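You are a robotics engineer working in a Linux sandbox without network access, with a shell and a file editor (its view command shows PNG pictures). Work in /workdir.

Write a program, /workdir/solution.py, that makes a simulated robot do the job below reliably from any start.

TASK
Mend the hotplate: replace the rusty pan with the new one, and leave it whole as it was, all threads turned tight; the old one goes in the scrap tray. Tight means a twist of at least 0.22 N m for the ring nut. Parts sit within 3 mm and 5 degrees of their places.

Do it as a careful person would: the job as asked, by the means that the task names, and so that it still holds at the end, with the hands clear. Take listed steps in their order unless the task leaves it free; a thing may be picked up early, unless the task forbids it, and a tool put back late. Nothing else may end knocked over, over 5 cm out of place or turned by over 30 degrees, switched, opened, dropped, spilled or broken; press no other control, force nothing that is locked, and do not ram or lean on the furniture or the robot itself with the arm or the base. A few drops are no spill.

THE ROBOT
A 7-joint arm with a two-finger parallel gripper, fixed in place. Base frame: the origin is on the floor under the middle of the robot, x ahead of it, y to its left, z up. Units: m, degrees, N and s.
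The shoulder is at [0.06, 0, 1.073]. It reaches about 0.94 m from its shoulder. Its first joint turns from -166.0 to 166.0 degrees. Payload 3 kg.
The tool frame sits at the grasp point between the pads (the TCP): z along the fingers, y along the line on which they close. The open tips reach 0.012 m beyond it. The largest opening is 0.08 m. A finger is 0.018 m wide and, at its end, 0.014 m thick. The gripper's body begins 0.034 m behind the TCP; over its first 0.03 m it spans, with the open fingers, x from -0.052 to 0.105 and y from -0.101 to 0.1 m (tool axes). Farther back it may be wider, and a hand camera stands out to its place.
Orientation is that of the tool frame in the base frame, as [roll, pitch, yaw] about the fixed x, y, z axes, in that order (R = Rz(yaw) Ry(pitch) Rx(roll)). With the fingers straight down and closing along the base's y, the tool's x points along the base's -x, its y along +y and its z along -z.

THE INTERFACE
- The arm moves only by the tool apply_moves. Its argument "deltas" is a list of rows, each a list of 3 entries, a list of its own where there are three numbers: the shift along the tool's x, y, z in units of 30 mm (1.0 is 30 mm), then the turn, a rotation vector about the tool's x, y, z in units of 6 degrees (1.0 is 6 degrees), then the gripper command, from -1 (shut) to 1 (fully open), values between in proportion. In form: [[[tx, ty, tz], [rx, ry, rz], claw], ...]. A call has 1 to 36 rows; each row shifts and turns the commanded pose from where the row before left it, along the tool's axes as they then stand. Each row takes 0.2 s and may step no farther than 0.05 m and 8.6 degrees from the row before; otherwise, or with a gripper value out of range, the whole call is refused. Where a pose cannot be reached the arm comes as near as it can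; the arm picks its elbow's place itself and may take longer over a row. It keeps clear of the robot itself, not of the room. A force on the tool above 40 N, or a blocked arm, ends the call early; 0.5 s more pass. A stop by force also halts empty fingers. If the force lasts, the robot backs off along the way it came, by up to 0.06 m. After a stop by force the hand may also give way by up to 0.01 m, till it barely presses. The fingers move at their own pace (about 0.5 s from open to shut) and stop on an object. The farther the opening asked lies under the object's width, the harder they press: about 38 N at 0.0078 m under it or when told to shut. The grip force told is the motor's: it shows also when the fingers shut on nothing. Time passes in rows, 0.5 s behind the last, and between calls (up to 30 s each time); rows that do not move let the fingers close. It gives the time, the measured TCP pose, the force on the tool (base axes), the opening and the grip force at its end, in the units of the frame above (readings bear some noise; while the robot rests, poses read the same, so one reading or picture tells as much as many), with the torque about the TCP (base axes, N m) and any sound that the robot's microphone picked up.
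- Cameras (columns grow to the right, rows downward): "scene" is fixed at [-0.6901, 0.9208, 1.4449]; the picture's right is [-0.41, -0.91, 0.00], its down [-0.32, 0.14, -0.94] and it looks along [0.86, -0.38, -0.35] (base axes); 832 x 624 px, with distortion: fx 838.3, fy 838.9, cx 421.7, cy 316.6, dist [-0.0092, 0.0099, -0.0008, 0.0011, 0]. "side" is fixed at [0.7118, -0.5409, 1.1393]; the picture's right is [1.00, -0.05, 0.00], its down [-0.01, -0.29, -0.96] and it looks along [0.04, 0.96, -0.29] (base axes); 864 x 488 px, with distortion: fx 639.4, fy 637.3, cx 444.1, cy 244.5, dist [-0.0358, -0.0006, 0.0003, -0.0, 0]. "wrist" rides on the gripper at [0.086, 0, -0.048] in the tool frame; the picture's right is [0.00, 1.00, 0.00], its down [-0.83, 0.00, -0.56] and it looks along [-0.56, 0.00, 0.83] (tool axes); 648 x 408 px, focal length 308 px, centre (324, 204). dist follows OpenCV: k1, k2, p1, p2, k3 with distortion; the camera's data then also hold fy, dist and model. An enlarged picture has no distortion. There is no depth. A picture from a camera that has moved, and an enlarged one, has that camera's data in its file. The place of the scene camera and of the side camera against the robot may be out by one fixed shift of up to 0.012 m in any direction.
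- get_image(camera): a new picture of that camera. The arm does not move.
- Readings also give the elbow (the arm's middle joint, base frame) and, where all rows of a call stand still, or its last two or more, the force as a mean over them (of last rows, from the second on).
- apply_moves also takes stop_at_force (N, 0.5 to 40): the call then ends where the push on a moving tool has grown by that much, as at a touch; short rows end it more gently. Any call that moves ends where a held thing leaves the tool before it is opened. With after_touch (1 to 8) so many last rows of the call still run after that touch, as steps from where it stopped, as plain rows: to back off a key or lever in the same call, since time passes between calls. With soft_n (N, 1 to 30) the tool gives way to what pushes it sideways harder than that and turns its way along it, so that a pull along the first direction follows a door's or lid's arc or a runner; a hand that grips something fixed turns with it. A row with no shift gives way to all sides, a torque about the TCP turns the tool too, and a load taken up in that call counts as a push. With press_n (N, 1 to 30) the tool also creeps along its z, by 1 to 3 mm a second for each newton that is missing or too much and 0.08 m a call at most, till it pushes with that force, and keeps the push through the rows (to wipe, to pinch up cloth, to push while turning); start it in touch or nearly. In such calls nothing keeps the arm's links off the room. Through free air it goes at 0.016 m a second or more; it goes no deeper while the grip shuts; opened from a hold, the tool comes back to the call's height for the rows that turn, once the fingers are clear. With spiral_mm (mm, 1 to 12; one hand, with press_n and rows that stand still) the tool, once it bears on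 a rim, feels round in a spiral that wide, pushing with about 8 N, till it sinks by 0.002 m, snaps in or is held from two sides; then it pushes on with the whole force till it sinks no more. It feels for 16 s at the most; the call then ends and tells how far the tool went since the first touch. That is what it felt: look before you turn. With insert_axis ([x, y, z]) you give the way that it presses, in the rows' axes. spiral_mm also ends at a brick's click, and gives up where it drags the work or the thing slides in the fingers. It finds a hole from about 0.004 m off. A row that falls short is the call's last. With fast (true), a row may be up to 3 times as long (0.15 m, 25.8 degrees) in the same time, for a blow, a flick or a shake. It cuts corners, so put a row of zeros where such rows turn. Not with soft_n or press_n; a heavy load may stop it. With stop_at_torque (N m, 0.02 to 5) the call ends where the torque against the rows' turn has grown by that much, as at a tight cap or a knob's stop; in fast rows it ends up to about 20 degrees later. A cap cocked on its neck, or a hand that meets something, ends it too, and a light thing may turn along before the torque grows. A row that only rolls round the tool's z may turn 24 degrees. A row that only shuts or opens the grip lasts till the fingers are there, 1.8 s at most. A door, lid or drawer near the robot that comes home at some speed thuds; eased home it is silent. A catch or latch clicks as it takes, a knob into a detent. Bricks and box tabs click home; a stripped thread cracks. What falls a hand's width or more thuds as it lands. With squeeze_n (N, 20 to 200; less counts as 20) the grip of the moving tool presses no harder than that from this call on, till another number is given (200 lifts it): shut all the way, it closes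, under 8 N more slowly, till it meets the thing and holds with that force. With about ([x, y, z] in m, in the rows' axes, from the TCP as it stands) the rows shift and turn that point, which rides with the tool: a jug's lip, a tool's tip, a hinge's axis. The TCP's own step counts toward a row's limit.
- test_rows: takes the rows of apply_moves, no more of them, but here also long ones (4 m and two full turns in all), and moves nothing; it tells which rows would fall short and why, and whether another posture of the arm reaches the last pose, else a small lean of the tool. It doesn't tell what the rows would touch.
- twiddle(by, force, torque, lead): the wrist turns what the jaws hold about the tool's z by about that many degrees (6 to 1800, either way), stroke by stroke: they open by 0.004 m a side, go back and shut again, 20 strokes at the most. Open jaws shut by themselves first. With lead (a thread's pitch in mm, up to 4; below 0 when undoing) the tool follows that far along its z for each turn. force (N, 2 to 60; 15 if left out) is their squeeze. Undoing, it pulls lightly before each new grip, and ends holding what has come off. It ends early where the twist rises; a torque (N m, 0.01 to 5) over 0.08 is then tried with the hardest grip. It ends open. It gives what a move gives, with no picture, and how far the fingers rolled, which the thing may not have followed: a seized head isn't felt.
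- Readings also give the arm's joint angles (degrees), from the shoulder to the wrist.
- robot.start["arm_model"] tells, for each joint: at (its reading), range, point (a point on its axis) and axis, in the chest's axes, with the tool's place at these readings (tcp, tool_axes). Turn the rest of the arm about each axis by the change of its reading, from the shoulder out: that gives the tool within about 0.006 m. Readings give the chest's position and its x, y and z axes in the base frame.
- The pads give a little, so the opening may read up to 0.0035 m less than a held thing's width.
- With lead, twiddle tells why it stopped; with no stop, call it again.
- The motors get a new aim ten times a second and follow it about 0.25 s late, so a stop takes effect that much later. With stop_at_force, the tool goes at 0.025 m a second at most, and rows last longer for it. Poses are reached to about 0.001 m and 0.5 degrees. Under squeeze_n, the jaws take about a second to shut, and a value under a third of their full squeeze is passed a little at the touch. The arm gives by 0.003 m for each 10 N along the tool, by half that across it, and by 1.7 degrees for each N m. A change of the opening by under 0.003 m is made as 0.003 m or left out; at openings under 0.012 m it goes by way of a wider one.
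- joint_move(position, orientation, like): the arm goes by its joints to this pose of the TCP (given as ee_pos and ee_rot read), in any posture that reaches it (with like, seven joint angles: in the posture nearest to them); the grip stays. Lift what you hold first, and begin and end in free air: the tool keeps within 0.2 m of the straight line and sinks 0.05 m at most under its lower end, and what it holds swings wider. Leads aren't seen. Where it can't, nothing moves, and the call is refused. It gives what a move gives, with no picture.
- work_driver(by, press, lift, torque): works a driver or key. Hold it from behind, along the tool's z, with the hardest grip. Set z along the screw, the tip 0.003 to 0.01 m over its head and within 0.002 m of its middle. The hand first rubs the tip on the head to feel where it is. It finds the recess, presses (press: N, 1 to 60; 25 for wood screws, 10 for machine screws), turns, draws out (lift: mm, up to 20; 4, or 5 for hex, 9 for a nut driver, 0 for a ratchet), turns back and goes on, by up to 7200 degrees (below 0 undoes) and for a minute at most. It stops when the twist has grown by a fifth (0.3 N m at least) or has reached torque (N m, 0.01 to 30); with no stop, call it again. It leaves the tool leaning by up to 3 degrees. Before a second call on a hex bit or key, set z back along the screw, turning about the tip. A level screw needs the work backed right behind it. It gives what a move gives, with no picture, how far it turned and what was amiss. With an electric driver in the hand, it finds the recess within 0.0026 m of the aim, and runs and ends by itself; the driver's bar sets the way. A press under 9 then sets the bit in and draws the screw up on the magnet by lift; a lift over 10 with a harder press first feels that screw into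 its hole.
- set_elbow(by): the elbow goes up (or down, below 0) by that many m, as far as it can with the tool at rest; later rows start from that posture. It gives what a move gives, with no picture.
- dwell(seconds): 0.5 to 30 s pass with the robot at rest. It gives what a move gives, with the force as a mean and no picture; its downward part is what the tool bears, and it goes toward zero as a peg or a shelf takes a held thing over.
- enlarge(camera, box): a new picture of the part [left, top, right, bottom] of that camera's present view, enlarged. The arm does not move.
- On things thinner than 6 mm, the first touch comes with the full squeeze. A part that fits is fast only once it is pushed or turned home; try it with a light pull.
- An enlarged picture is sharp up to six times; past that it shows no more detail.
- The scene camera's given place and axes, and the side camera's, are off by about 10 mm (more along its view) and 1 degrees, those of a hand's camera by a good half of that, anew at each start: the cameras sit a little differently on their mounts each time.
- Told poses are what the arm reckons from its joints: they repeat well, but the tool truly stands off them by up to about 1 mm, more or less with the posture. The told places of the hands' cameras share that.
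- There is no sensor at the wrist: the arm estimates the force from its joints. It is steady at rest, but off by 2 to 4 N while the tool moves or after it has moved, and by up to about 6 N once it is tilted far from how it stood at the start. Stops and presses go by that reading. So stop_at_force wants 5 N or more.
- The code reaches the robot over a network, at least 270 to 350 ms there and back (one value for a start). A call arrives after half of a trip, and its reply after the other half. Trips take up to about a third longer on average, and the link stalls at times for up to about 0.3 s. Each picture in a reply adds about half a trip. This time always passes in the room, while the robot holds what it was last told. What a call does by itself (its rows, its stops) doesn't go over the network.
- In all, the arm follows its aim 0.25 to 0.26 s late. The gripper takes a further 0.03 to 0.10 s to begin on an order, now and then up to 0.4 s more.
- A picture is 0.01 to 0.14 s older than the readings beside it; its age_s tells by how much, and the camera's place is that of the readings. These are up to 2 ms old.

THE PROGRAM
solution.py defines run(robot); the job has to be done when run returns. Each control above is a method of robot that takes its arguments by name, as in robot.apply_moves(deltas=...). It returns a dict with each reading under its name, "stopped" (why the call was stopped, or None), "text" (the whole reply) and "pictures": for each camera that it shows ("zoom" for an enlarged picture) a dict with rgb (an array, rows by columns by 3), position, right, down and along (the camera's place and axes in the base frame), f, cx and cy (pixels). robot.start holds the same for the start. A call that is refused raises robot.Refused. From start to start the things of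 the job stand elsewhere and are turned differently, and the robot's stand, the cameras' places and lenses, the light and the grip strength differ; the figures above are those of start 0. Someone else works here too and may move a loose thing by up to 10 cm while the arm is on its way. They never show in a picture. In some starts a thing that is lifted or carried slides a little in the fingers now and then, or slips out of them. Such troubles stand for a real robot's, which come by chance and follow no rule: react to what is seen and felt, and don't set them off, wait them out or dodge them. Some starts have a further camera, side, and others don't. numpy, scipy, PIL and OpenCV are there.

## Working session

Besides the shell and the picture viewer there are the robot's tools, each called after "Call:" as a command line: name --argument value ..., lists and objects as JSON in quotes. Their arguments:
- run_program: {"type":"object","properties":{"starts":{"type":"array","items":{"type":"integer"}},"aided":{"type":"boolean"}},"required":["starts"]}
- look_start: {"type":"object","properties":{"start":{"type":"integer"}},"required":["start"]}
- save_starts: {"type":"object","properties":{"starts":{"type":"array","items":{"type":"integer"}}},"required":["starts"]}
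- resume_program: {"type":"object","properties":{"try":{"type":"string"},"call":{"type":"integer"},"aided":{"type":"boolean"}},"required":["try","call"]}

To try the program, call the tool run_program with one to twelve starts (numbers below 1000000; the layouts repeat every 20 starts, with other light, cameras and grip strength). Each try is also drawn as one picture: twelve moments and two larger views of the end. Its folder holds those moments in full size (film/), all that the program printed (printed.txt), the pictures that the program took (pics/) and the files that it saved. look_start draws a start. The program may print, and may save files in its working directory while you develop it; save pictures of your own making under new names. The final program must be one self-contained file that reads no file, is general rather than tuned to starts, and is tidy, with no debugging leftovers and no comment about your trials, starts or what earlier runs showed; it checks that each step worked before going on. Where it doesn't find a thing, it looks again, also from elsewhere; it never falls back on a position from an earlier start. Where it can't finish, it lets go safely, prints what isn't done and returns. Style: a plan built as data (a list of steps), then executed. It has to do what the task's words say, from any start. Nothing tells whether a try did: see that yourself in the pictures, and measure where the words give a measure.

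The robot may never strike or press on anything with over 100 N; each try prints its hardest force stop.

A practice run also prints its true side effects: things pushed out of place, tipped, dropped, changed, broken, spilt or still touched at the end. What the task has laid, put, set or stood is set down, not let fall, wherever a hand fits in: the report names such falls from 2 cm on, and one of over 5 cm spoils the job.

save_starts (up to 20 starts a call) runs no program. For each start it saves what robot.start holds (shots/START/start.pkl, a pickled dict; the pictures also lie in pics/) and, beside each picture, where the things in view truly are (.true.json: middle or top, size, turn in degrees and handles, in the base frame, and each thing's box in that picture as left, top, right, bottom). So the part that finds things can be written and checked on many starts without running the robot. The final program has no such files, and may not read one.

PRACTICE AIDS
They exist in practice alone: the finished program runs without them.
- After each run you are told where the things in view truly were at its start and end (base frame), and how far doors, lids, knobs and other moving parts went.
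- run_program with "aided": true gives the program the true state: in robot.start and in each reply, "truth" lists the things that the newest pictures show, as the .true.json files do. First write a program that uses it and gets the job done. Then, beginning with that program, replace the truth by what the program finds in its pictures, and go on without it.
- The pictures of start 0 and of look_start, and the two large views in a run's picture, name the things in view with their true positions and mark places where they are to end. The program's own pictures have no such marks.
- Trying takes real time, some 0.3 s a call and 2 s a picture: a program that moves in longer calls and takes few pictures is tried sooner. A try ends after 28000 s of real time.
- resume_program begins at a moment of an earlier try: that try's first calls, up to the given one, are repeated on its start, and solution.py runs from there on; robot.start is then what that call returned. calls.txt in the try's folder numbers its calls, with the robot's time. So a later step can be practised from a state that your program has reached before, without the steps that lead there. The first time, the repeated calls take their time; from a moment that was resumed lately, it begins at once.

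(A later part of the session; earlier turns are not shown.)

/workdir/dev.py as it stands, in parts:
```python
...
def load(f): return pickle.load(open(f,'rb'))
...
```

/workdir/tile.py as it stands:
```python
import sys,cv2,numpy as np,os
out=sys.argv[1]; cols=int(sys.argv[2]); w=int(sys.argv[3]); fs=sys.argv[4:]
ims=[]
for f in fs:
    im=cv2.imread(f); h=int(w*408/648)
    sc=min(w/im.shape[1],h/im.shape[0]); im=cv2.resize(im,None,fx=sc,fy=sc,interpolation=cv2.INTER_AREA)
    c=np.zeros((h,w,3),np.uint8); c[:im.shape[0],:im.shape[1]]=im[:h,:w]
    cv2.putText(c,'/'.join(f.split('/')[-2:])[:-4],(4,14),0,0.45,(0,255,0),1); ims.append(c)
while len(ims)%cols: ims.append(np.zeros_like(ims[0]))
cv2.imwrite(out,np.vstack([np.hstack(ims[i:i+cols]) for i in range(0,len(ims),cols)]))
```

```bash
cd /workdir && cat src/e_bench.py src/g_job.py aided/f_look.py
```

```text
# ------------------------------------------------------------------------------------------ room to work in

HAND_POINTS = MM * np.concatenate([
    lattice((-35, -5, 25, 52), around(101, 14.4), (34, 64)), lattice((-105, -80, -55), (-25, 0, 25), (34, 64))])
AMPLE, LEAST = 22 * MM, 3 * MM
LEAN_WORTH = 0.6 * MM


def finger_points(opening):
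    return MM * np.array([(x, side * (opening / MM / 2 + y), z) for x in (-9, 9) for side in (-1, 1)
                          for y, z in ((0, -12), (7, -12), (14, -12), (16, 8), (22, 20), (28, 34))])


def given(hold, angle):
    """The hold of a pan after it has swung up by this angle about the pinch of its wall."""
    return WALL_PINCH @ frame(turn=(angle * np.sign(hold[1, 3]), 0, 0)) @ inv(WALL_PINCH) @ hold


class Bench:
    """The things of the job, and the choice of grips and free spots among them."""

    def __init__(self, arm):
        self.arm = arm
        self.table = Thing("table", None, (0, 0, 0))
        self.board = Thing("board", None, (720, 330, 12))
        self.tray = Thing("scrap tray", None, (160, 150, 25), 12, wall=5)
        self.body = Thing("hotplate", BODY_SHAPE, (210, 200, 63), 6)
        self.knob = Thing("knob", None, (50, 80, 55))
        self.backdrop = Thing("whatever stands behind the board", None, (2000, 400, 300))
        self.grate = Part("pot grate", GRATE_SHAPE, 180, 68, 63, arm_grips(), 8, 30, period=90,
                          feet=[85 * heading(yaw) for yaw in QUARTERS])
        self.cap = Part("burner cap", CAP_SHAPE, 55, 16, 95, round_grips(18), 54.5, 70)
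        self.crown = Part("flame crown", CROWN_SHAPE, 52, 20, 82, round_grips(15), 52, 67)
        self.nut = Part("ring nut", NUT_SHAPE, 37, 16, 66, round_grips(14.5), 36.3, 52)
        self.old_pan = Part("rusty pan", PAN_SHAPE, 124, 18, 63, wall_grips(), 3, 12)
        self.new_pan = Part("new pan", PAN_SHAPE, 124, 18, 63, wall_grips(), 3, 12)
        self.pans = (self.old_pan, self.new_pan)
        self.parts = (self.grate, self.cap, self.crown, self.nut, *self.pans)

    def seat(self, part):
        """Where the part belongs on the hotplate."""
        return self.body.pose @ upright(part.seat * UP, 45)

    def on_hotplate(self, part):
        return norm((place_of(part.pose) - place_of(self.body.pose))[:2]) < 10 * MM

    def obstacles(self, part):
        self.knob.pose = self.body.pose @ frame((55 * MM, -100 * MM, 0))
        self.backdrop.pose = self.board.pose @ frame((0, self.board.half[1] + self.backdrop.half[1] + 25 * MM, 0))
        return [self.board, self.tray, self.body, self.knob, self.backdrop] + [other for other in self.parts if other is not part]

    def hand_room(self, part, hands, floor):
        """How far the open hand keeps from everything, at each of these poses; the fingers may come down to the floor."""
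        hands = np.array(hands)
        body, fingers = (points @ hands[:, :3, :3].transpose(0, 2, 1) + hands[:, None, :3, 3]
                         for points in (HAND_POINTS, finger_points(part.opening)))
        rooms = [2 * (body[..., 2] - self.table.top)]
        for thing in self.obstacles(part):
            rooms.append(thing.clearance(body))
            if thing.top > floor + 4 * MM and not (thing in self.parts and self.on_hotplate(thing)):
                rooms.append(thing.clearance(fingers))
        return np.minimum(np.concatenate(rooms, axis=1).min(axis=1), AMPLE)

    def merits(self, part, hands, floor):
        """How good each pose is for the hand: roomy, well in reach, and with the camera toward the robot."""
        rooms = self.hand_room(part, hands, floor)
        return np.array([room + 0.1 * min(self.arm.slack(hand), 0.04) - 2e-5 * abs(self.arm.roll(hand))
                         if room > LEAST and self.arm.reaches(hand) else -np.inf for hand, room in zip(hands, rooms)])

    def best_landing(self, part, hold, goals):
        """Of the goals for a held part, the one that suits the hand best: its merit, the goal's number and the give.

        A goal is a pose and a bonus. A pan may be landed with less lean: it gives in the fingers as it comes down.
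        """
        gives = (0, 12, 20, 28) if part in self.pans else (0,)
        choices = list(itertools.product(range(len(goals)), gives))
        hands = [goals[number][0] @ inv(given(hold, give)) for number, give in choices]
        merits = self.merits(part, hands, goals[0][0][2, 3]) + [goals[number][1] - LEAN_WORTH * give for number, give in choices]
        return (merits.max(), *choices[np.argmax(merits)])

    def best_grip(self, part, pose, goals=None):
        """The best grip of the part at this pose among those that can also land it on one of the goals."""
        merits = self.merits(part, [pose @ grip for grip in part.grips], pose[2, 3])
        merits += [LEAN_WORTH * tilt_of(grip) for grip in part.grips]
        if goals:
            for number in np.flatnonzero(np.isfinite(merits)):
                merits[number] += self.best_landing(part, self.hold_of(part, part.grips[number]), goals)[0]
        if not np.isfinite(merits.max()):
            raise Trouble(f"the hand has no room or reach for the {part.name}")
        return part.grips[np.argmax(merits)]

    def hold_of(self, part, grip):
        """The part's pose in the hand once it is lifted; a pan swings till its wall lies flat between the pads."""
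        return given(inv(grip), tilt_of(grip) - WALL_SLANT) if part in self.pans else inv(grip)

    @staticmethod
    def goals(part, pose, worth=0.0):
        """The pose in all the turns that look alike for this part; the further turned, the less its bonus."""
        return [(pose @ upright(yaw=yaw), -worth * abs(yaw)) for yaw in range(-180, 180, part.period or 15)]

    def scrap_spot(self):
        return raised(self.tray.pose, 4 * MM)

    def free_spot(self, part):
        """A level pose for the part that leaves room round it, and room for the hand to change the pans."""
        reserved = np.concatenate([transform(pose @ self.best_grip(pan, pose), HAND_POINTS) for pan, pose in (
            (self.old_pan, self.scrap_spot()), (self.new_pan, self.new_pan.pose))])
        spots = transform(self.table.pose, lattice(around(self.table.half[0], 5 * MM), around(self.table.half[1], 5 * MM), [0]))
        spots[:, 2] = np.where(self.board.outside(spots) < 0, self.board.top, self.table.top)
        rooms = [thing.outside(spots) - part.half[0] for thing in self.obstacles(part)[1:]]
        rooms.append(np.min([np.maximum(norm(spots[:, :2] - point[:2], axis=1) - part.half[0],
                                        2 * (point[2] - spots[:, 2] - part.height)) for point in reserved], axis=0))
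        far = norm((spots - self.arm.shoulder)[:, :2], axis=1)
        cost = 0.01 * norm(spots - place_of(self.body.pose), axis=1) + 0.05 * np.maximum(far - 0.7, 0)
        choices = []
        for yaw in yaw_of(self.table.pose) + 45 + (around(45, 15) if part.period else np.zeros(1)):
            feet = spots[:, None] + transform(upright(yaw=yaw), part.feet)
            side = np.where(spots[:, 2:] > self.table.top, -1, 1)
            footing = np.minimum(side * self.board.outside(feet), -self.table.outside(feet)).min(axis=1)
            room = np.minimum(np.min([*rooms, footing], axis=0), AMPLE)
            choices += [(room[number] - cost[number], number, yaw) for number in np.flatnonzero((room > LEAST) & (far < 0.85))]
        best, best_merit = None, -np.inf
        for merit, number, yaw in sorted(choices, reverse=True)[:1500]:
            if merit <= best_merit:
                break
            pose = upright(spots[number], yaw)
            merit = min(merit, self.merits(part, [pose @ grip for grip in part.grips], pose[2, 3]).max() - cost[number])
            if merit > best_merit:
                best, best_merit = pose, merit
        if best is None:
            raise Trouble(f"there is no free spot for the {part.name}")
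        self.last_merit = best_merit
        return best


# ------------------------------------------------------------------------------------------ the job

STANDOFF = 60 * MM
THREAD_PITCH_MM, THREAD_HEIGHT = 1.5, 4.5 * MM
TIGHT_NM = 0.35


class Job(Lookout):
    """The skills that the plan's steps call on. Each one checks its own result, and raises Trouble if that is bad."""

    # ---- taking and putting

    def close_in(self, part, goals):
        """Looks at the part from right over it and brings the open fingers round it."""
        arm = self.arm
        for _ in range(4):
            grip = self.bench.best_grip(part, part.pose, goals)
            self.travel(part.pose @ grip @ frame(STANDOFF * UP))
            arm.open_to(part.opening)
            expected = place_of(part.pose)
            if not self.sight(part):
                self.search(part)
            elif norm(place_of(part.pose) - expected) < 8 * MM:
                break
        else:
            raise Trouble(f"the {part.name} does not stay in sight")
        if not all(arm.move(part.pose @ grip @ frame(short * UP), guard=BUMP_N) for short in (22 * MM, 0)):
            arm.go(arm.drawn_in(arm.hand @ frame(STANDOFF * UP)))
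            raise Trouble(f"the fingers met something on their way to the {part.name}")
        return grip

    def take(self, part, goals):
        arm = self.arm
        grip = self.close_in(part, goals)
        if part is self.bench.nut and self.on_stud(part):
            self.unscrew()
        else:
            arm.open_to(0)
        self.held, self.hold = part, self.bench.hold_of(part, grip)
        if part is self.bench.nut:
            self.hold = inv(grip)
        start = arm.hand
        lifted = self.gripping() and arm.move(arm.drawn_in(raised(start, 36 * MM)), guard=20)
        if not lifted or not self.gripping():
            self.let_go()
            raise Trouble(f"the {part.name} did not come up with the fingers")

    def gripping(self):
        return max(0.4 * self.held.width, self.held.width - 3 * MM) < self.arm.gap < self.held.width + 4 * MM

    def let_go(self):
        """Opens the fingers and draws them back."""
        part, self.held = self.held, None
        if self.arm.gap > 0.4 * part.width:
            part.pose = self.arm.hand @ self.hold
        self.arm.open_to(part.opening)
        self.arm.move(self.arm.drawn_in(self.arm.hand @ frame(20 * MM * UP)), guard=BUMP_N)
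        self.arm.go(self.arm.drawn_in(self.arm.hand @ frame((STANDOFF - 20 * MM) * UP)))

    def put(self, goals, mate=None, entry=0.0):
        """Lowers the held part onto a goal, which rides with its mate; it may first touch at the height entry."""
        arm, part = self.arm, self.held
        merit, number, give = self.bench.best_landing(part, self.hold, goals)
        if not np.isfinite(merit):
            raise Trouble(f"the hand has no room or reach to put the {part.name} down")
        goal = goals[number][0]
        on_mate = inv(mate.pose) @ goal if mate else None
        for attempt in range(4):
            self.travel(raised(goal @ inv(given(self.hold, give)), entry + STANDOFF))
            self.sight_held(mate)
            goal = mate.pose @ on_mate if mate else goal
            landing = goal @ inv(given(self.hold, give))
            droop = 2 * part.half[0] * np.sin(np.radians(give))
            if all(arm.move(arm.drawn_in(raised(landing, above), -MM), guard=BUMP_N) for above in (STANDOFF / 2 + entry + droop, 4 * MM + entry + droop)):
                arm.move(raised(landing, -4 * MM), guard=TOUCH_N + 4 * (give > 0))
            short = arm.hand[2, 3] - landing[2, 3]
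            self.log('put', part.name, attempt, 'short', round(short / MM, 1), 'off', np.round((place_of(arm.hand) - place_of(landing))[:2] / MM, 1), 'give', give)
            if not self.gripping():
                self.let_go()
                raise Trouble(f"the {part.name} slipped out")
            if short < 2.5 * MM + droop / 3:
                self.let_go()
                part.pose = raised(goal, 0)
                return
            arm.go(arm.drawn_in(raised(arm.hand, entry + droop + 20 * MM)), 10 * MM)
        raise Trouble(f"the {part.name} does not go down into its place")

    def on_stud(self, part):
        return self.bench.on_hotplate(part)

    def unscrew(self):
        for _ in range(4):
            reading = self.arm.twiddle(by=-720, lead=-THREAD_PITCH_MM, torque=1.0, force=30)
            self.log('unscrew', reading['stopped'], reading.get('fingers rolled'))
            if "come off" in (reading["stopped"] or ""):
                self.arm.open_to(0)
                return
        raise Trouble("the ring nut does not come off")

    def carry(self, part, goals, mate=None, entry=0.0):
        if self.held is not part:
            self.take(part, goals)
        self.put(goals, mate, entry)
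        if not self.sight(part):
            raise Trouble(f"the {part.name} is not where it was put")

    # ---- steps

    def set_aside(self, part):
        self.carry(part, self.bench.goals(part, self.bench.free_spot(part)))

    def scrap(self, part):
        self.carry(part, self.bench.goals(part, self.bench.scrap_spot()), self.bench.tray)

    def fit(self, part):
        bench = self.bench
        mate, entry = {bench.cap: (bench.crown, 7), bench.grate: (bench.body, 7)}.get(part, (bench.body, 93 - part.seat / MM))
        seat = bench.seat(part)
        if part is bench.nut:
            seat, entry = raised(seat, THREAD_HEIGHT), entry - THREAD_HEIGHT / MM
        if part is bench.cap:
            seat[:2, 3] = mate.pose[:2, 3]
        self.carry(part, bench.goals(part, seat, 0 if part in (bench.nut, *bench.pans) else 0.3 * MM), mate, entry * MM)

    def tighten(self, part):
        self.close_in(part, None)
        for _ in range(4):
            reading = self.arm.twiddle(by=720, lead=THREAD_PITCH_MM, torque=TIGHT_NM, force=30)
            self.log('tighten', reading['stopped'], reading.get('fingers rolled'))
            if reading["stopped"]:
                break
        self.held, self.hold = part, inv(self.arm.hand) @ self.bench.seat(part)
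        self.let_go()
        self.sight(part)


PLAN = [
    ("survey", None),
    ("set_aside", "grate"),
    ("set_aside", "cap"),
    ("set_aside", "crown"),
    ("set_aside", "nut"),
    ("scrap", "old_pan"),
    ("fit", "new_pan"),
    ("fit", "nut"),
    ("tighten", "nut"),
    ("fit", "crown"),
    ("fit", "cap"),
    ("fit", "grate"),
]


def run(robot):
    job = Job(robot)
    for skill, name in PLAN:
        for attempt in range(4):
            try:
                job.log('STEP', skill, name)
                getattr(job, skill)(*([getattr(job.bench, name)] if name else []))
                break
            except Trouble as trouble:
                print(skill, name, trouble)
                job.log('TROUBLE', trouble)
        else:
            print('gave up')
            return
    job.arm.go(job.arm.drawn_in(raised(job.arm.hand, 0.1), 0.05))


import pickle
class Lookout:
    def __init__(self, robot):
        self.robot = robot
        self.arm = Arm(robot); self.bench = Bench(self.arm)
        self.held = self.hold = None
        self.n = 0; self.file = open('log.txt', 'w'); self.T = {}
        note = self.arm.note
        def noted(r):
            self.time = r['time_s']
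            extra = [l for l in r['text'].split('\n') if l.split(':')[0] not in ('time_s','ee_pos','ee_rot','ft_force','moment','finger_gap','finger_force','joint angles','elbow','chest position','chest axes',"joints allow a turn about the tool's z of",'mean force')]
            print('    ', r['time_s'], r['ee_pos'], r['ee_rot'], r['ft_force'], r['finger_gap'], r['finger_force'], r['joint angles'], extra, file=self.file, flush=True)
            return note(r)
        self.arm.note = noted; self.time = 0

    def log(self, *a):
        print(self.time, *a, file=self.file, flush=True)

    def shot(self, label, box=None):
        r = self.robot.get_image(camera='wrist') if box is None else self.robot.enlarge(camera='wrist', box=box)
        d = dict(r['pictures']['wrist' if box is None else 'zoom'])
        d.update(hand=self.arm.hand, gap=self.arm.gap, truth=r.get('truth'), label=label, held=self.held and self.held.name, hold=self.hold,
                 poses={t.name: t.pose for t in (self.bench.body, self.bench.tray, self.bench.board, *self.bench.parts)})
        name = 'v%03d' % self.n; self.n += 1
        cv2.imwrite(name + '.png', d.pop('rgb')[:, :, ::-1]); pickle.dump(d, open(name + '.pkl', 'wb'))
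        seen = {t['name']: t for t in r.get('truth') or [] if 'centre' in t}
        for k, t in seen.items():
            if k in self.T and norm(np.subtract(t['centre'], self.T[k]['centre'])) > 0.0025 and not (self.held and self.held.name == k):
                self.log('  moved', k, self.T[k]['centre'], t['centre'], t['yaw'], t['tilt'])
            self.T[k] = t
        self.log('  shot', name, label)
        self.lastshot = d
        return seen

    def zoom(self, label, points):
        d = self.lastshot
        P = (np.array(points) - d['position']) @ np.array([d['right'], d['down'], d['along']]).T
        px = d['f'] * P[:, :2] / P[:, 2:] + (d['cx'], d['cy'])
        lo, hi = px.min(0) - 25, px.max(0) + 25
        half = min(max((hi - lo) / (648, 408)) / 2, 0.5) * np.array([648, 408]); mid = np.clip((lo + hi) / 2, half, (648, 408) - half)
        if half[0] < 280: self.shot(label, [int(v) for v in (*(mid - half), *(mid + half))])

    def true(self, thing, t):
        yaw = t['yaw'] + (45 if thing is self.bench.grate else 0)
        c = np.array(t['centre'], float); c[2] = t['foot_top_z'][0]
        if thing is self.bench.body: c += transform(upright(yaw=yaw), np.array([0, 0.0012, 0]))
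        elif thing in self.bench.parts and thing is not self.bench.grate: yaw += 45
        thing.pose = upright(c, yaw)

    def survey(self):
        b = self.bench; arm = self.arm
        c = [t for t in self.robot.start['truth'] if t['name'] == 'ring nut'][0]['centre']
        az = bearing(np.array(c) - arm.shoulder)
        arm.go(upright(np.array(c) * (1, 1, 0) - 0.26 * heading(az) + 1.22 * UP, az))
        arm.rest(); seen = self.shot('overview')
        for t in self.robot.start['truth'] + self.lastshot['truth']:
            if 'top' in t: b.tray.pose = upright((*t['top'][:2], 0.747), t['yaw'])
        b.board.pose = b.tray.pose @ frame((0.22, 0.01, -0.012))
        seen = {**{t['name']: t for t in self.robot.start['truth']}, **seen}
        for t in (b.body, *b.parts): self.true(t, seen[t.name])
        x0, x1, y0, y1 = -0.5, 0.66, -0.195, 0.165
        b.table.pose = b.board.pose @ frame(((x0 + x1) / 2, (y0 + y1) / 2, 0)); b.table.half = np.array([x1 - x0, y1 - y0]) / 2

    def cruise(self):
        return max(self.bench.body.top + 0.03, *(p.top for p in self.bench.parts if p is not self.held)) + 0.095

    def travel(self, goal):
        """Goes up, across and down to a pose in free air."""
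        arm = self.arm
        if norm((place_of(goal) - place_of(arm.hand))[:2]) > 15 * MM or norm(turn_of(inv(goal) @ arm.hand)) > 10:
            for pose in (arm.hand, goal):
                if pose[2, 3] < self.cruise() - 5 * MM:
                    arm.go(arm.drawn_in(raised(pose, self.cruise() - pose[2, 3])))
        arm.go(arm.drawn_in(goal))

    def ring(self, t, z=None):
        return transform(t.pose, np.array([t.half[0] * heading(a) + h * UP for a in range(0, 360, 45) for h in (0, t.height)]))

    def sight(self, part):
        self.arm.rest(); seen = self.shot('sight ' + part.name)
        if part.name not in seen: return False
        old = part.pose; self.true(part, seen[part.name])
        if 'hotplate' in seen: self.true(self.bench.body, seen['hotplate'])
        self.log('  true', seen[part.name]['centre'], seen[part.name]['yaw'], 'tilt', seen[part.name]['tilt'], 'was off', np.round((place_of(part.pose) - place_of(old)) / MM, 1))
        self.zoom('zoom ' + part.name, self.ring(part))
        return True

    def search(self, part):
        self.arm.go(self.arm.drawn_in(raised(upright(place_of(self.arm.hand), yaw_of(self.arm.hand)), 0.2), 0.1))
        self.arm.rest(); seen = self.shot('search ' + part.name)
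        if part.name not in seen: raise Trouble('not found')
        self.true(part, seen[part.name])

    def sight_held(self, mate):
        part = self.held
        self.arm.rest()
        if not self.gripping():
            self.let_go()
            raise Trouble(f"the {part.name} slipped out")
        part.pose = self.arm.hand @ self.hold
        seen = self.shot('held ' + part.name)
        t = seen[part.name]
        off = np.array(t['centre']) - transform(part.pose, part.height / 2 * UP)
        self.log('  held off', np.round(off / MM, 1), 'tilt', t['tilt'], 'expected', round(tilt_of(part.pose), 1), 'yaw', t['yaw'], round(yaw_of(part.pose) - 45))
        part.pose = frame(off) @ part.pose
        self.hold = inv(self.arm.hand) @ part.pose
        pts = self.ring(part)
        if mate and mate.name in seen:
            self.true(mate, seen[mate.name])
            if mate is not self.bench.tray: pts = np.concatenate([pts, self.ring(self.bench.crown) if mate is self.bench.crown else transform(mate.pose, np.array([0.012 * heading(a) + 0.093 * UP for a in range(0, 360, 45)]))])
        self.zoom('zoomheld ' + part.name, pts)
```

```bash
cd /workdir && cat t1.py; cat solution.py | tail -60; ls runs/016_start4 | head -80; ls runs/010_start0; python - <<'E'
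import pickle
d=pickle.load(open('runs/010_start0/c0.pkl','rb'))
print(d.keys())
for t in d['truth']: print(t)
E
```

```text
from dev import *
loadsrc(globals())
np.set_printoptions(precision=2,suppress=True,linewidth=200)
i=int(sys.argv[1])
T=truth(i); c=np.array(T['ring nut']['centre'])*[1,1,0]; yaw=T['hotplate']['yaw']
def mk(n,s,z,y): t=Thing(n,s); t.pose=upright(c+z*UP,y); return t
body=mk('body',BODY_SHAPE,.747,yaw); pan=mk('pan',PAN_SHAPE,.81,yaw); nut=mk('nut',NUT_SHAPE,.813,yaw); crown=mk('crown',CROWN_SHAPE,.829,yaw); cap=mk('cap',CAP_SHAPE,.842,yaw); grate=mk('grate',GRATE_SHAPE,.81,yaw+45)
things=[body,pan,nut,crown,cap,grate]
ds=[load(rdir(i)+'/c%d.pkl'%k) for k in range(8)]
views=[View(d,camof(d)@inv(NOM),d['gap']) for d in ds]
eye=Eye(NOM.copy())
S=(3,3,3,0,0,2)
t=time.time()
r=eye.fit(views,things,{grate:S,pan:S,cap:S,body:S},(16,12,8,5,3,2,1.5),(6,6,6,1,1,1))
print(time.time()-t,{k.name:round(v,2) for k,v in r.items()})
d=inv(NOM)@eye.mount; print(1000*place_of(d),turn_of(d))
for t in (grate,pan,cap,body): print(t.name,1000*(place_of(t.pose)-c),yaw_of(t.pose))
for v,h in zip(views,eye.last[1]): d=inv(v.hand)@h; print(1000*place_of(d),turn_of(d))
montage([draw(globals(),eye,views[k],things,hand=eye.last[1][k]) for k in (1,2,6,7)],2,'/tmp/a.png',960)
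        if guard is None:
            shares = (1 - np.cos(np.pi * shares)) / 2
        poses = [upright(at[:3], at[3]) @ frame(turn=at[4:]) @ FLIP for at in begin + shares[:, None] * change]
        steps = [inv(before) @ after for before, after in zip(poses, poses[1:])]
        rows = [[list(place_of(step) / 0.03), list(turn_of(step) / 6), self.claw] for step in steps]
        if guard is not None:
            limits["stop_at_force"] = guard
        for first in range(0, len(rows), 36):
            if self.note(self.robot.apply_moves(deltas=rows[first:first + 36], **limits))["stopped"]:
                self.aim = self.hand
                return False
        self.aim = goal
        return True

    def go(self, goal, stride=0.03):
        """A move through free air."""
        for _ in range(3):
            if not self.move(goal, stride):
                raise Trouble("the arm was stopped on its way")
            if norm(place_of(self.hand) - place_of(goal)) < 6 * MM:
                return
        raise Trouble("the arm did not get where it was sent")

    def open_to(self, gap):
        self.claw = float(np.clip(2 * gap / FULL_OPENING - 1, -1, 1))
        self.note(self.robot.apply_moves(deltas=[[[0, 0, 0], [0, 0, 0], self.claw]]))

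    def rest(self):
        self.note(self.robot.dwell(seconds=0.5))

    def twiddle(self, **how):
        reading = self.note(self.robot.twiddle(**how))
        self.aim = self.hand
        self.claw = -1.0 if reading["finger_force"] > 5 else 2 * self.gap / FULL_OPENING - 1
        return reading
def run(robot):
    robot.start['arm_model']={'point':[[0.06,0,0]]*2}; arm=Arm(robot)
    arm.claw=2*0.05/0.08-1
    c=place_of(arm.hand).copy(); az=arm.bearing(arm.hand)
    def show(t,r): print(t,np.round((place_of(arm.hand)-c)/MM,1),round(arm.roll(arm.hand)),r['ft_force'],r['moment'],r['finger_gap'],(r['stopped'] or '')[:40])
    note=arm.note
    def noted(r): arm.r=r; return note(r)
    arm.note=noted
    def truth():
        T={t['name']:t for t in robot.get_image(camera='wrist')['truth'] if 'centre' in t}
        print([(k,T[k]['centre'],T[k]['yaw'],T[k]['tilt']) for k in ('ring nut','hotplate') if k in T])
    z=0
    for k in range(9):
        arm.move(upright(c+z*UP,az-45),free=False); arm.open_to(0); show('grip',arm.r)
        for j in (1,2,3):
            arm.move(upright(c+(z+j*0.25*MM+(1.5*MM if k else 0))*UP,az-45+60*j),free=False); 
            if k==0 or k>4 or j==3: show(' turn',arm.r)
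        z+=0.75*MM
        if k>4:
            a=arm.aim
            ok=arm.move(raised(a,1.5*MM),free=False); show(' pull %s'%ok,arm.r); truth()
            if arm.hand[2,3]-c[2]-z>2*MM: break
        arm.move(upright(c+z*UP,az+135),free=False)
        arm.open_to(0.05)
    arm.move(raised(arm.aim,25*MM),guard=12,free=False); show('up',arm.r); truth()
calls.txt
film
film.png
log.txt
pics
printed.txt
solution.py
v000.pkl
v000.png
v001.pkl
v001.png
v002.pkl
v002.png
v003.pkl
v003.png
v004.pkl
v004.png
v005.pkl
v005.png
v006.pkl
v006.png
v007.pkl
v007.png
v008.pkl
v008.png
v009.pkl
v009.png
v010.pkl
v010.png
v011.pkl
v011.png
v012.pkl
v012.png
v013.pkl
v013.png
v014.pkl
v014.png
v015.pkl
v015.png
v016.pkl
v016.png
v017.pkl
v017.png
v018.pkl
v018.png
v019.pkl
v019.png
v020.pkl
v020.png
v021.pkl
v021.png
v022.pkl
v022.png
v023.pkl
v023.png
v024.pkl
v024.png
v025.pkl
v025.png
v026.pkl
v026.png
v027.pkl
v027.png
v028.pkl
v028.png
v029.pkl
v029.png
v030.pkl
v030.png
v031.pkl
v031.png
v032.pkl
v032.png
v033.pkl
v033.png
v034.pkl
v034.png
v035.pkl
v035.png
v036.pkl
c0.pkl
c0.png
c1.pkl
c1.png
c2.pkl
c2.png
c3.pkl
c3.png
c4.pkl
c4.png
c5.pkl
c5.png
c6.pkl
c6.png
c7.pkl
c7.png
calls.txt
film
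film.png
fl.pkl
fl.png
fm.pkl
fm.png
fr.pkl
fr.png
o0.pkl
o0.png
o1.pkl
o1.png
o2.pkl
o2.png
pics
printed.txt
solution.py
dict_keys(['position', 'right', 'down', 'along', 'f', 'cx', 'cy', 'age_s', 'rgb', 'ee_pos', 'ee_rot', 'gap', 'truth'])
{'name': 'hotplate', 'centre': [0.669, 0.31, 0.793], 'size': [0.21, 0.25, 0.093], 'yaw': -49.0, 'tilt': 0, 'foot_top_z': [0.747, 0.84]}
{'name': 'new pan', 'centre': [0.817, 0.157, 0.756], 'size': [0.124, 0.124, 0.018], 'yaw': -93.0, 'tilt': 0, 'foot_top_z': [0.747, 0.765]}
{'name': 'flame crown', 'centre': [0.67, 0.311, 0.839], 'size': [0.052, 0.052, 0.02], 'yaw': -49.0, 'tilt': 0, 'foot_top_z': [0.829, 0.849]}
{'name': 'burner cap', 'centre': [0.67, 0.311, 0.85], 'size': [0.055, 0.055, 0.016], 'yaw': -49.0, 'tilt': 0, 'foot_top_z': [0.842, 0.858]}
{'name': 'pot grate', 'centre': [0.67, 0.311, 0.844], 'size': [0.18, 0.18, 0.068], 'yaw': -49.0, 'tilt': 0, 'foot_top_z': [0.81, 0.878]}
{'name': 'ring nut', 'centre': [0.67, 0.311, 0.821], 'size': [0.037, 0.037, 0.016], 'yaw': -49.0, 'tilt': 0, 'foot_top_z': [0.813, 0.829]}
{'name': 'rusty pan', 'centre': [0.67, 0.311, 0.819], 'size': [0.124, 0.124, 0.018], 'yaw': -49.0, 'tilt': 0, 'foot_top_z': [0.81, 0.828]}
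{'name': 'scrap tray', 'top': [0.562, 0.497, 0.751], 'size': [0.152, 0.142], 'yaw': -48.0}
{'name': 'maple pastry board', 'centre': [0.716, 0.34, 0.741], 'size': [0.72, 0.33, 0.012], 'yaw': -48.0, 'tilt': 0, 'foot_top_z': [0.735, 0.747]}
{'name': 'scrap tray', 'centre': [0.562, 0.497, 0.759], 'size': [0.16, 0.15, 0.025], 'yaw': -48.0, 'tilt': 0, 'foot_top_z': [0.747, 0.772]}
```

View /workdir/start0/pics/000_wrist.png

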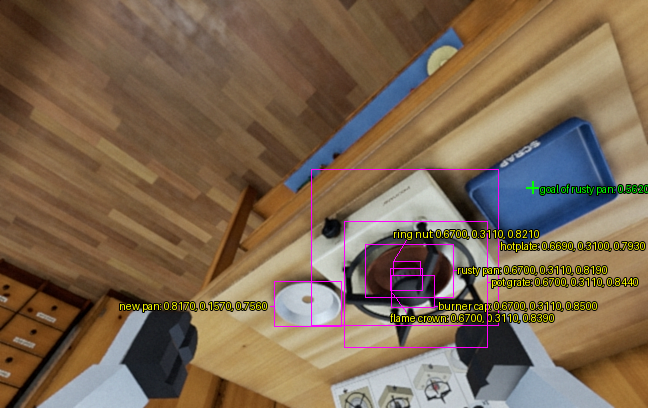

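View /workdir/start0/pics/000_scene.png

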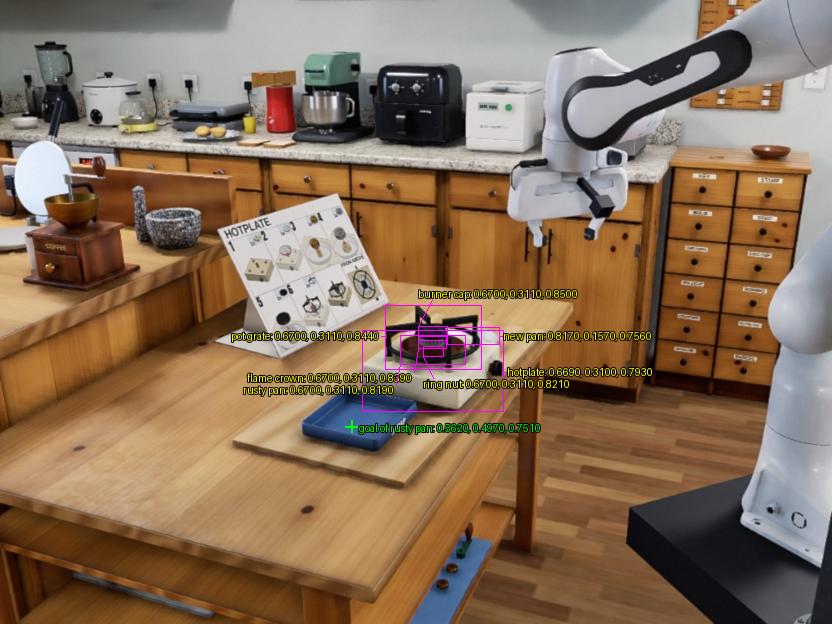

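```bash
cd /workdir && python tile.py /tmp/a.png 3 640 runs/010_start0/o0.png runs/010_start0/o1.png runs/010_start0/o2.png runs/010_start4/o0.png runs/010_start4/o1.png runs/010_start4/o2.png runs/011_start12/o0.png runs/011_start12/o1.png runs/011_start12/o2.png; grep -n "o0\|o1\|o2\|shot" runs/010_start0/solution.py | head -20; grep -n "shot" runs/016_start4/log.txt | awk '{print $3,$4,$5,$6}' | tr '\n' ';'
```

```text
61:    a.go(S+0.42*unit(az)+1.25*Z,az,(0,10,0)); a.pic('o0')
63:    a.go(c-0.25*back+1.22*Z,psi,(0,12,0)); a.pic('o1')
64:    a.go(c-0.25*back-0.33*right+1.18*Z,psi,(0,12,0)); a.pic('o2')
v000 overview  ;v001 sight pot grate;v002 held pot grate;v003 sight pot grate;v004 sight burner cap;v005 zoom burner cap;v006 held burner cap;v007 zoomheld burner cap;v008 sight burner cap;v009 zoom burner cap;v010 sight flame crown;v011 zoom flame crown;v012 held flame crown;v013 zoomheld flame crown;v014 sight flame crown;v015 zoom flame crown;v016 sight ring nut;v017 zoom ring nut;v018 held ring nut;v019 zoomheld ring nut;v020 sight ring nut;v021 zoom ring nut;v022 sight rusty pan;v023 zoom rusty pan;v024 held rusty pan;v025 sight rusty pan;v026 zoom rusty pan;v027 sight new pan;v028 zoom new pan;v029 held new pan;v030 zoomheld new pan;v031 sight new pan;v032 zoom new pan;v033 sight ring nut;v034 zoom ring nut;v035 held ring nut;v036 zoomheld ring nut;v037 sight ring nut;v038 zoom ring nut;v039 sight ring nut;v040 zoom ring nut;v041 sight ring nut;v042 zoom ring nut;v043 sight flame crown;v044 zoom flame crown;v045 held flame crown;v046 zoomheld flame crown;v047 sight flame crown;v048 zoom flame crown;v049 sight burner cap;v050 zoom burner cap;v051 held burner cap;v052 zoomheld burner cap;v053 sight burner cap;v054 zoom burner cap;v055 sight pot grate;v056 held pot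 grate;v057 sight pot grate;
```

View /tmp/a.png

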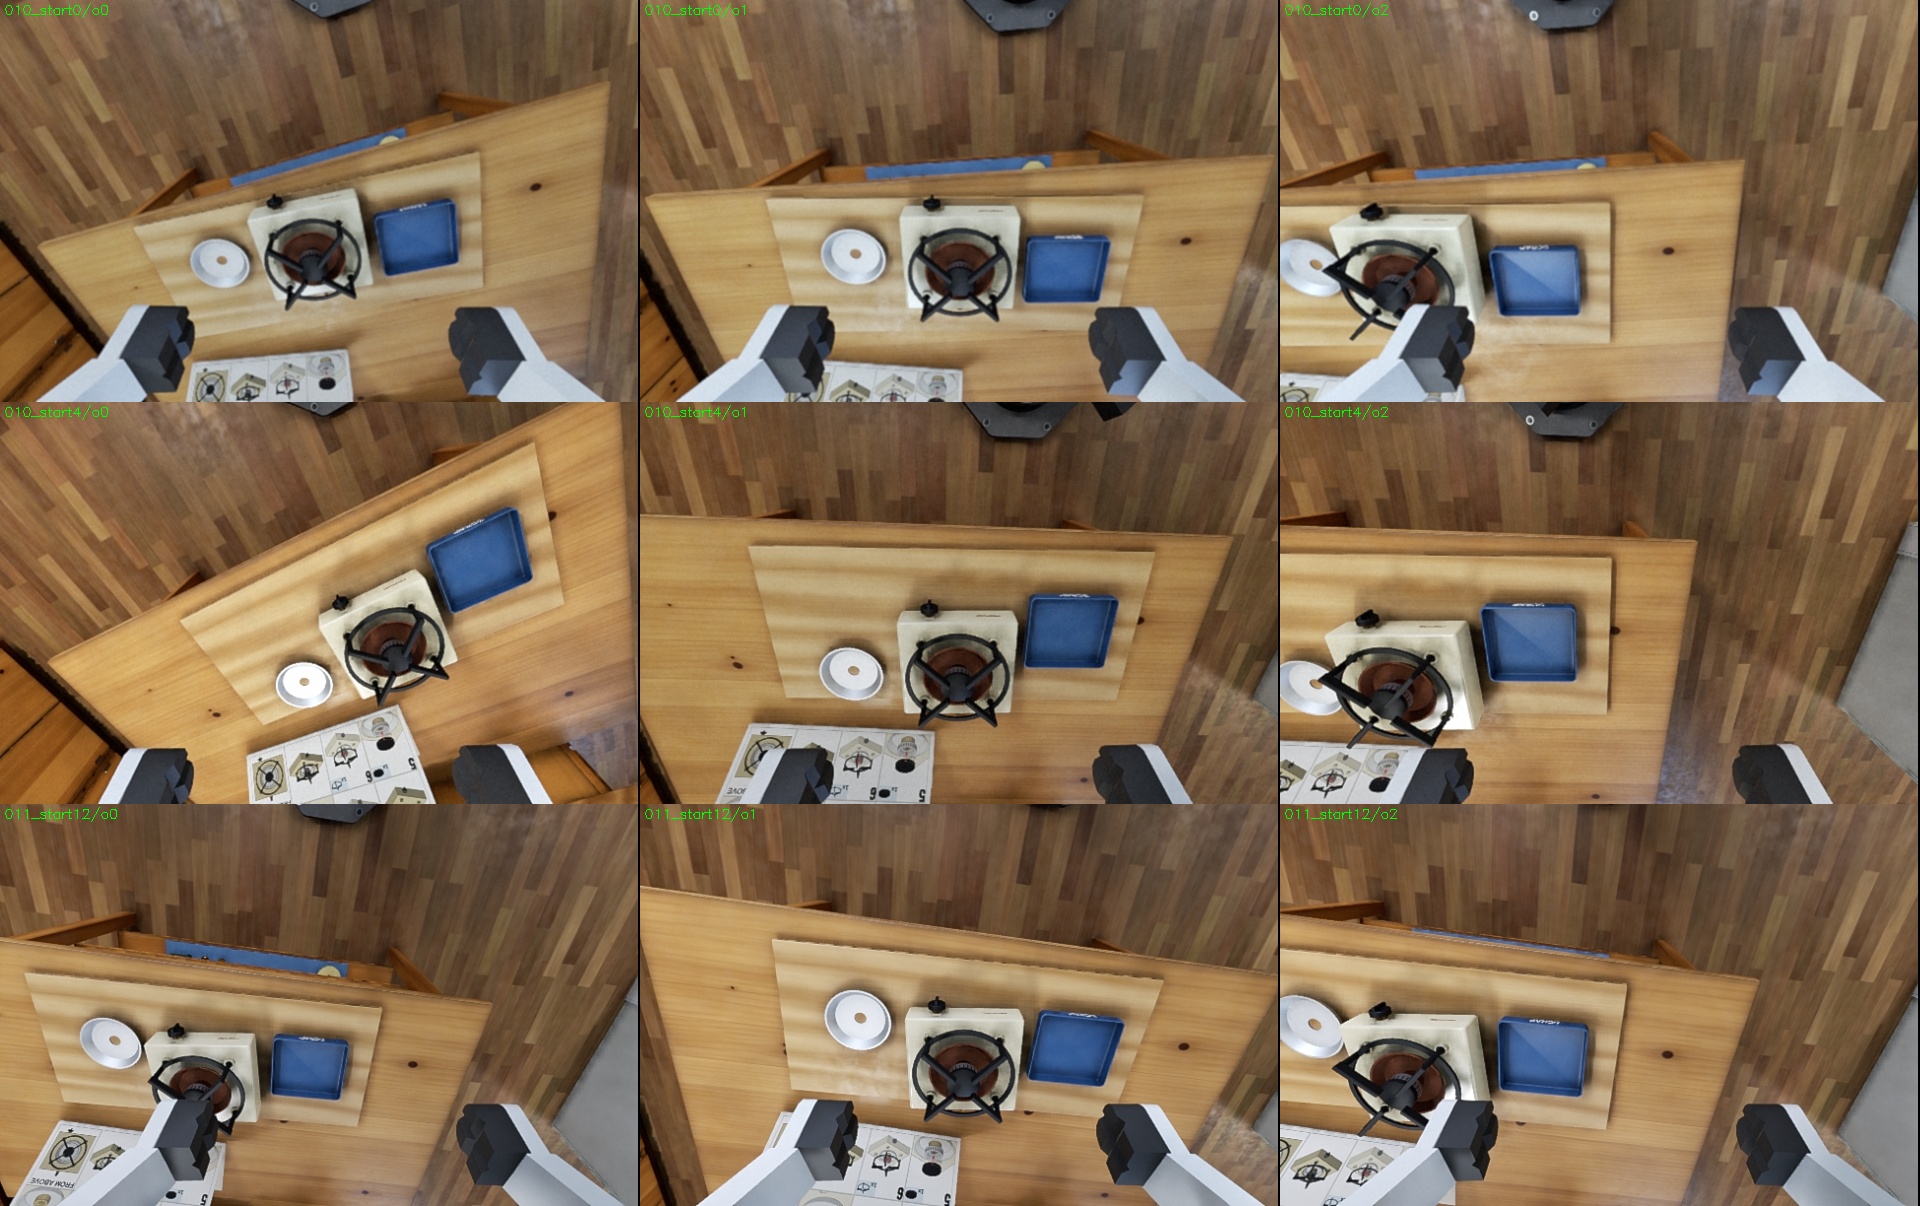

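```bash
cd /workdir/runs/016_start4 && python ../../tile.py /tmp/a.png 4 480 v001.png v002.png v003.png v005.png v007.png v009.png v011.png v013.png v015.png v017.png v019.png v021.png v023.png v024.png v026.png v028.png v030.png v032.png v036.png v038.png v046.png v048.png v052.png v056.png
```

```text
(no output)
```

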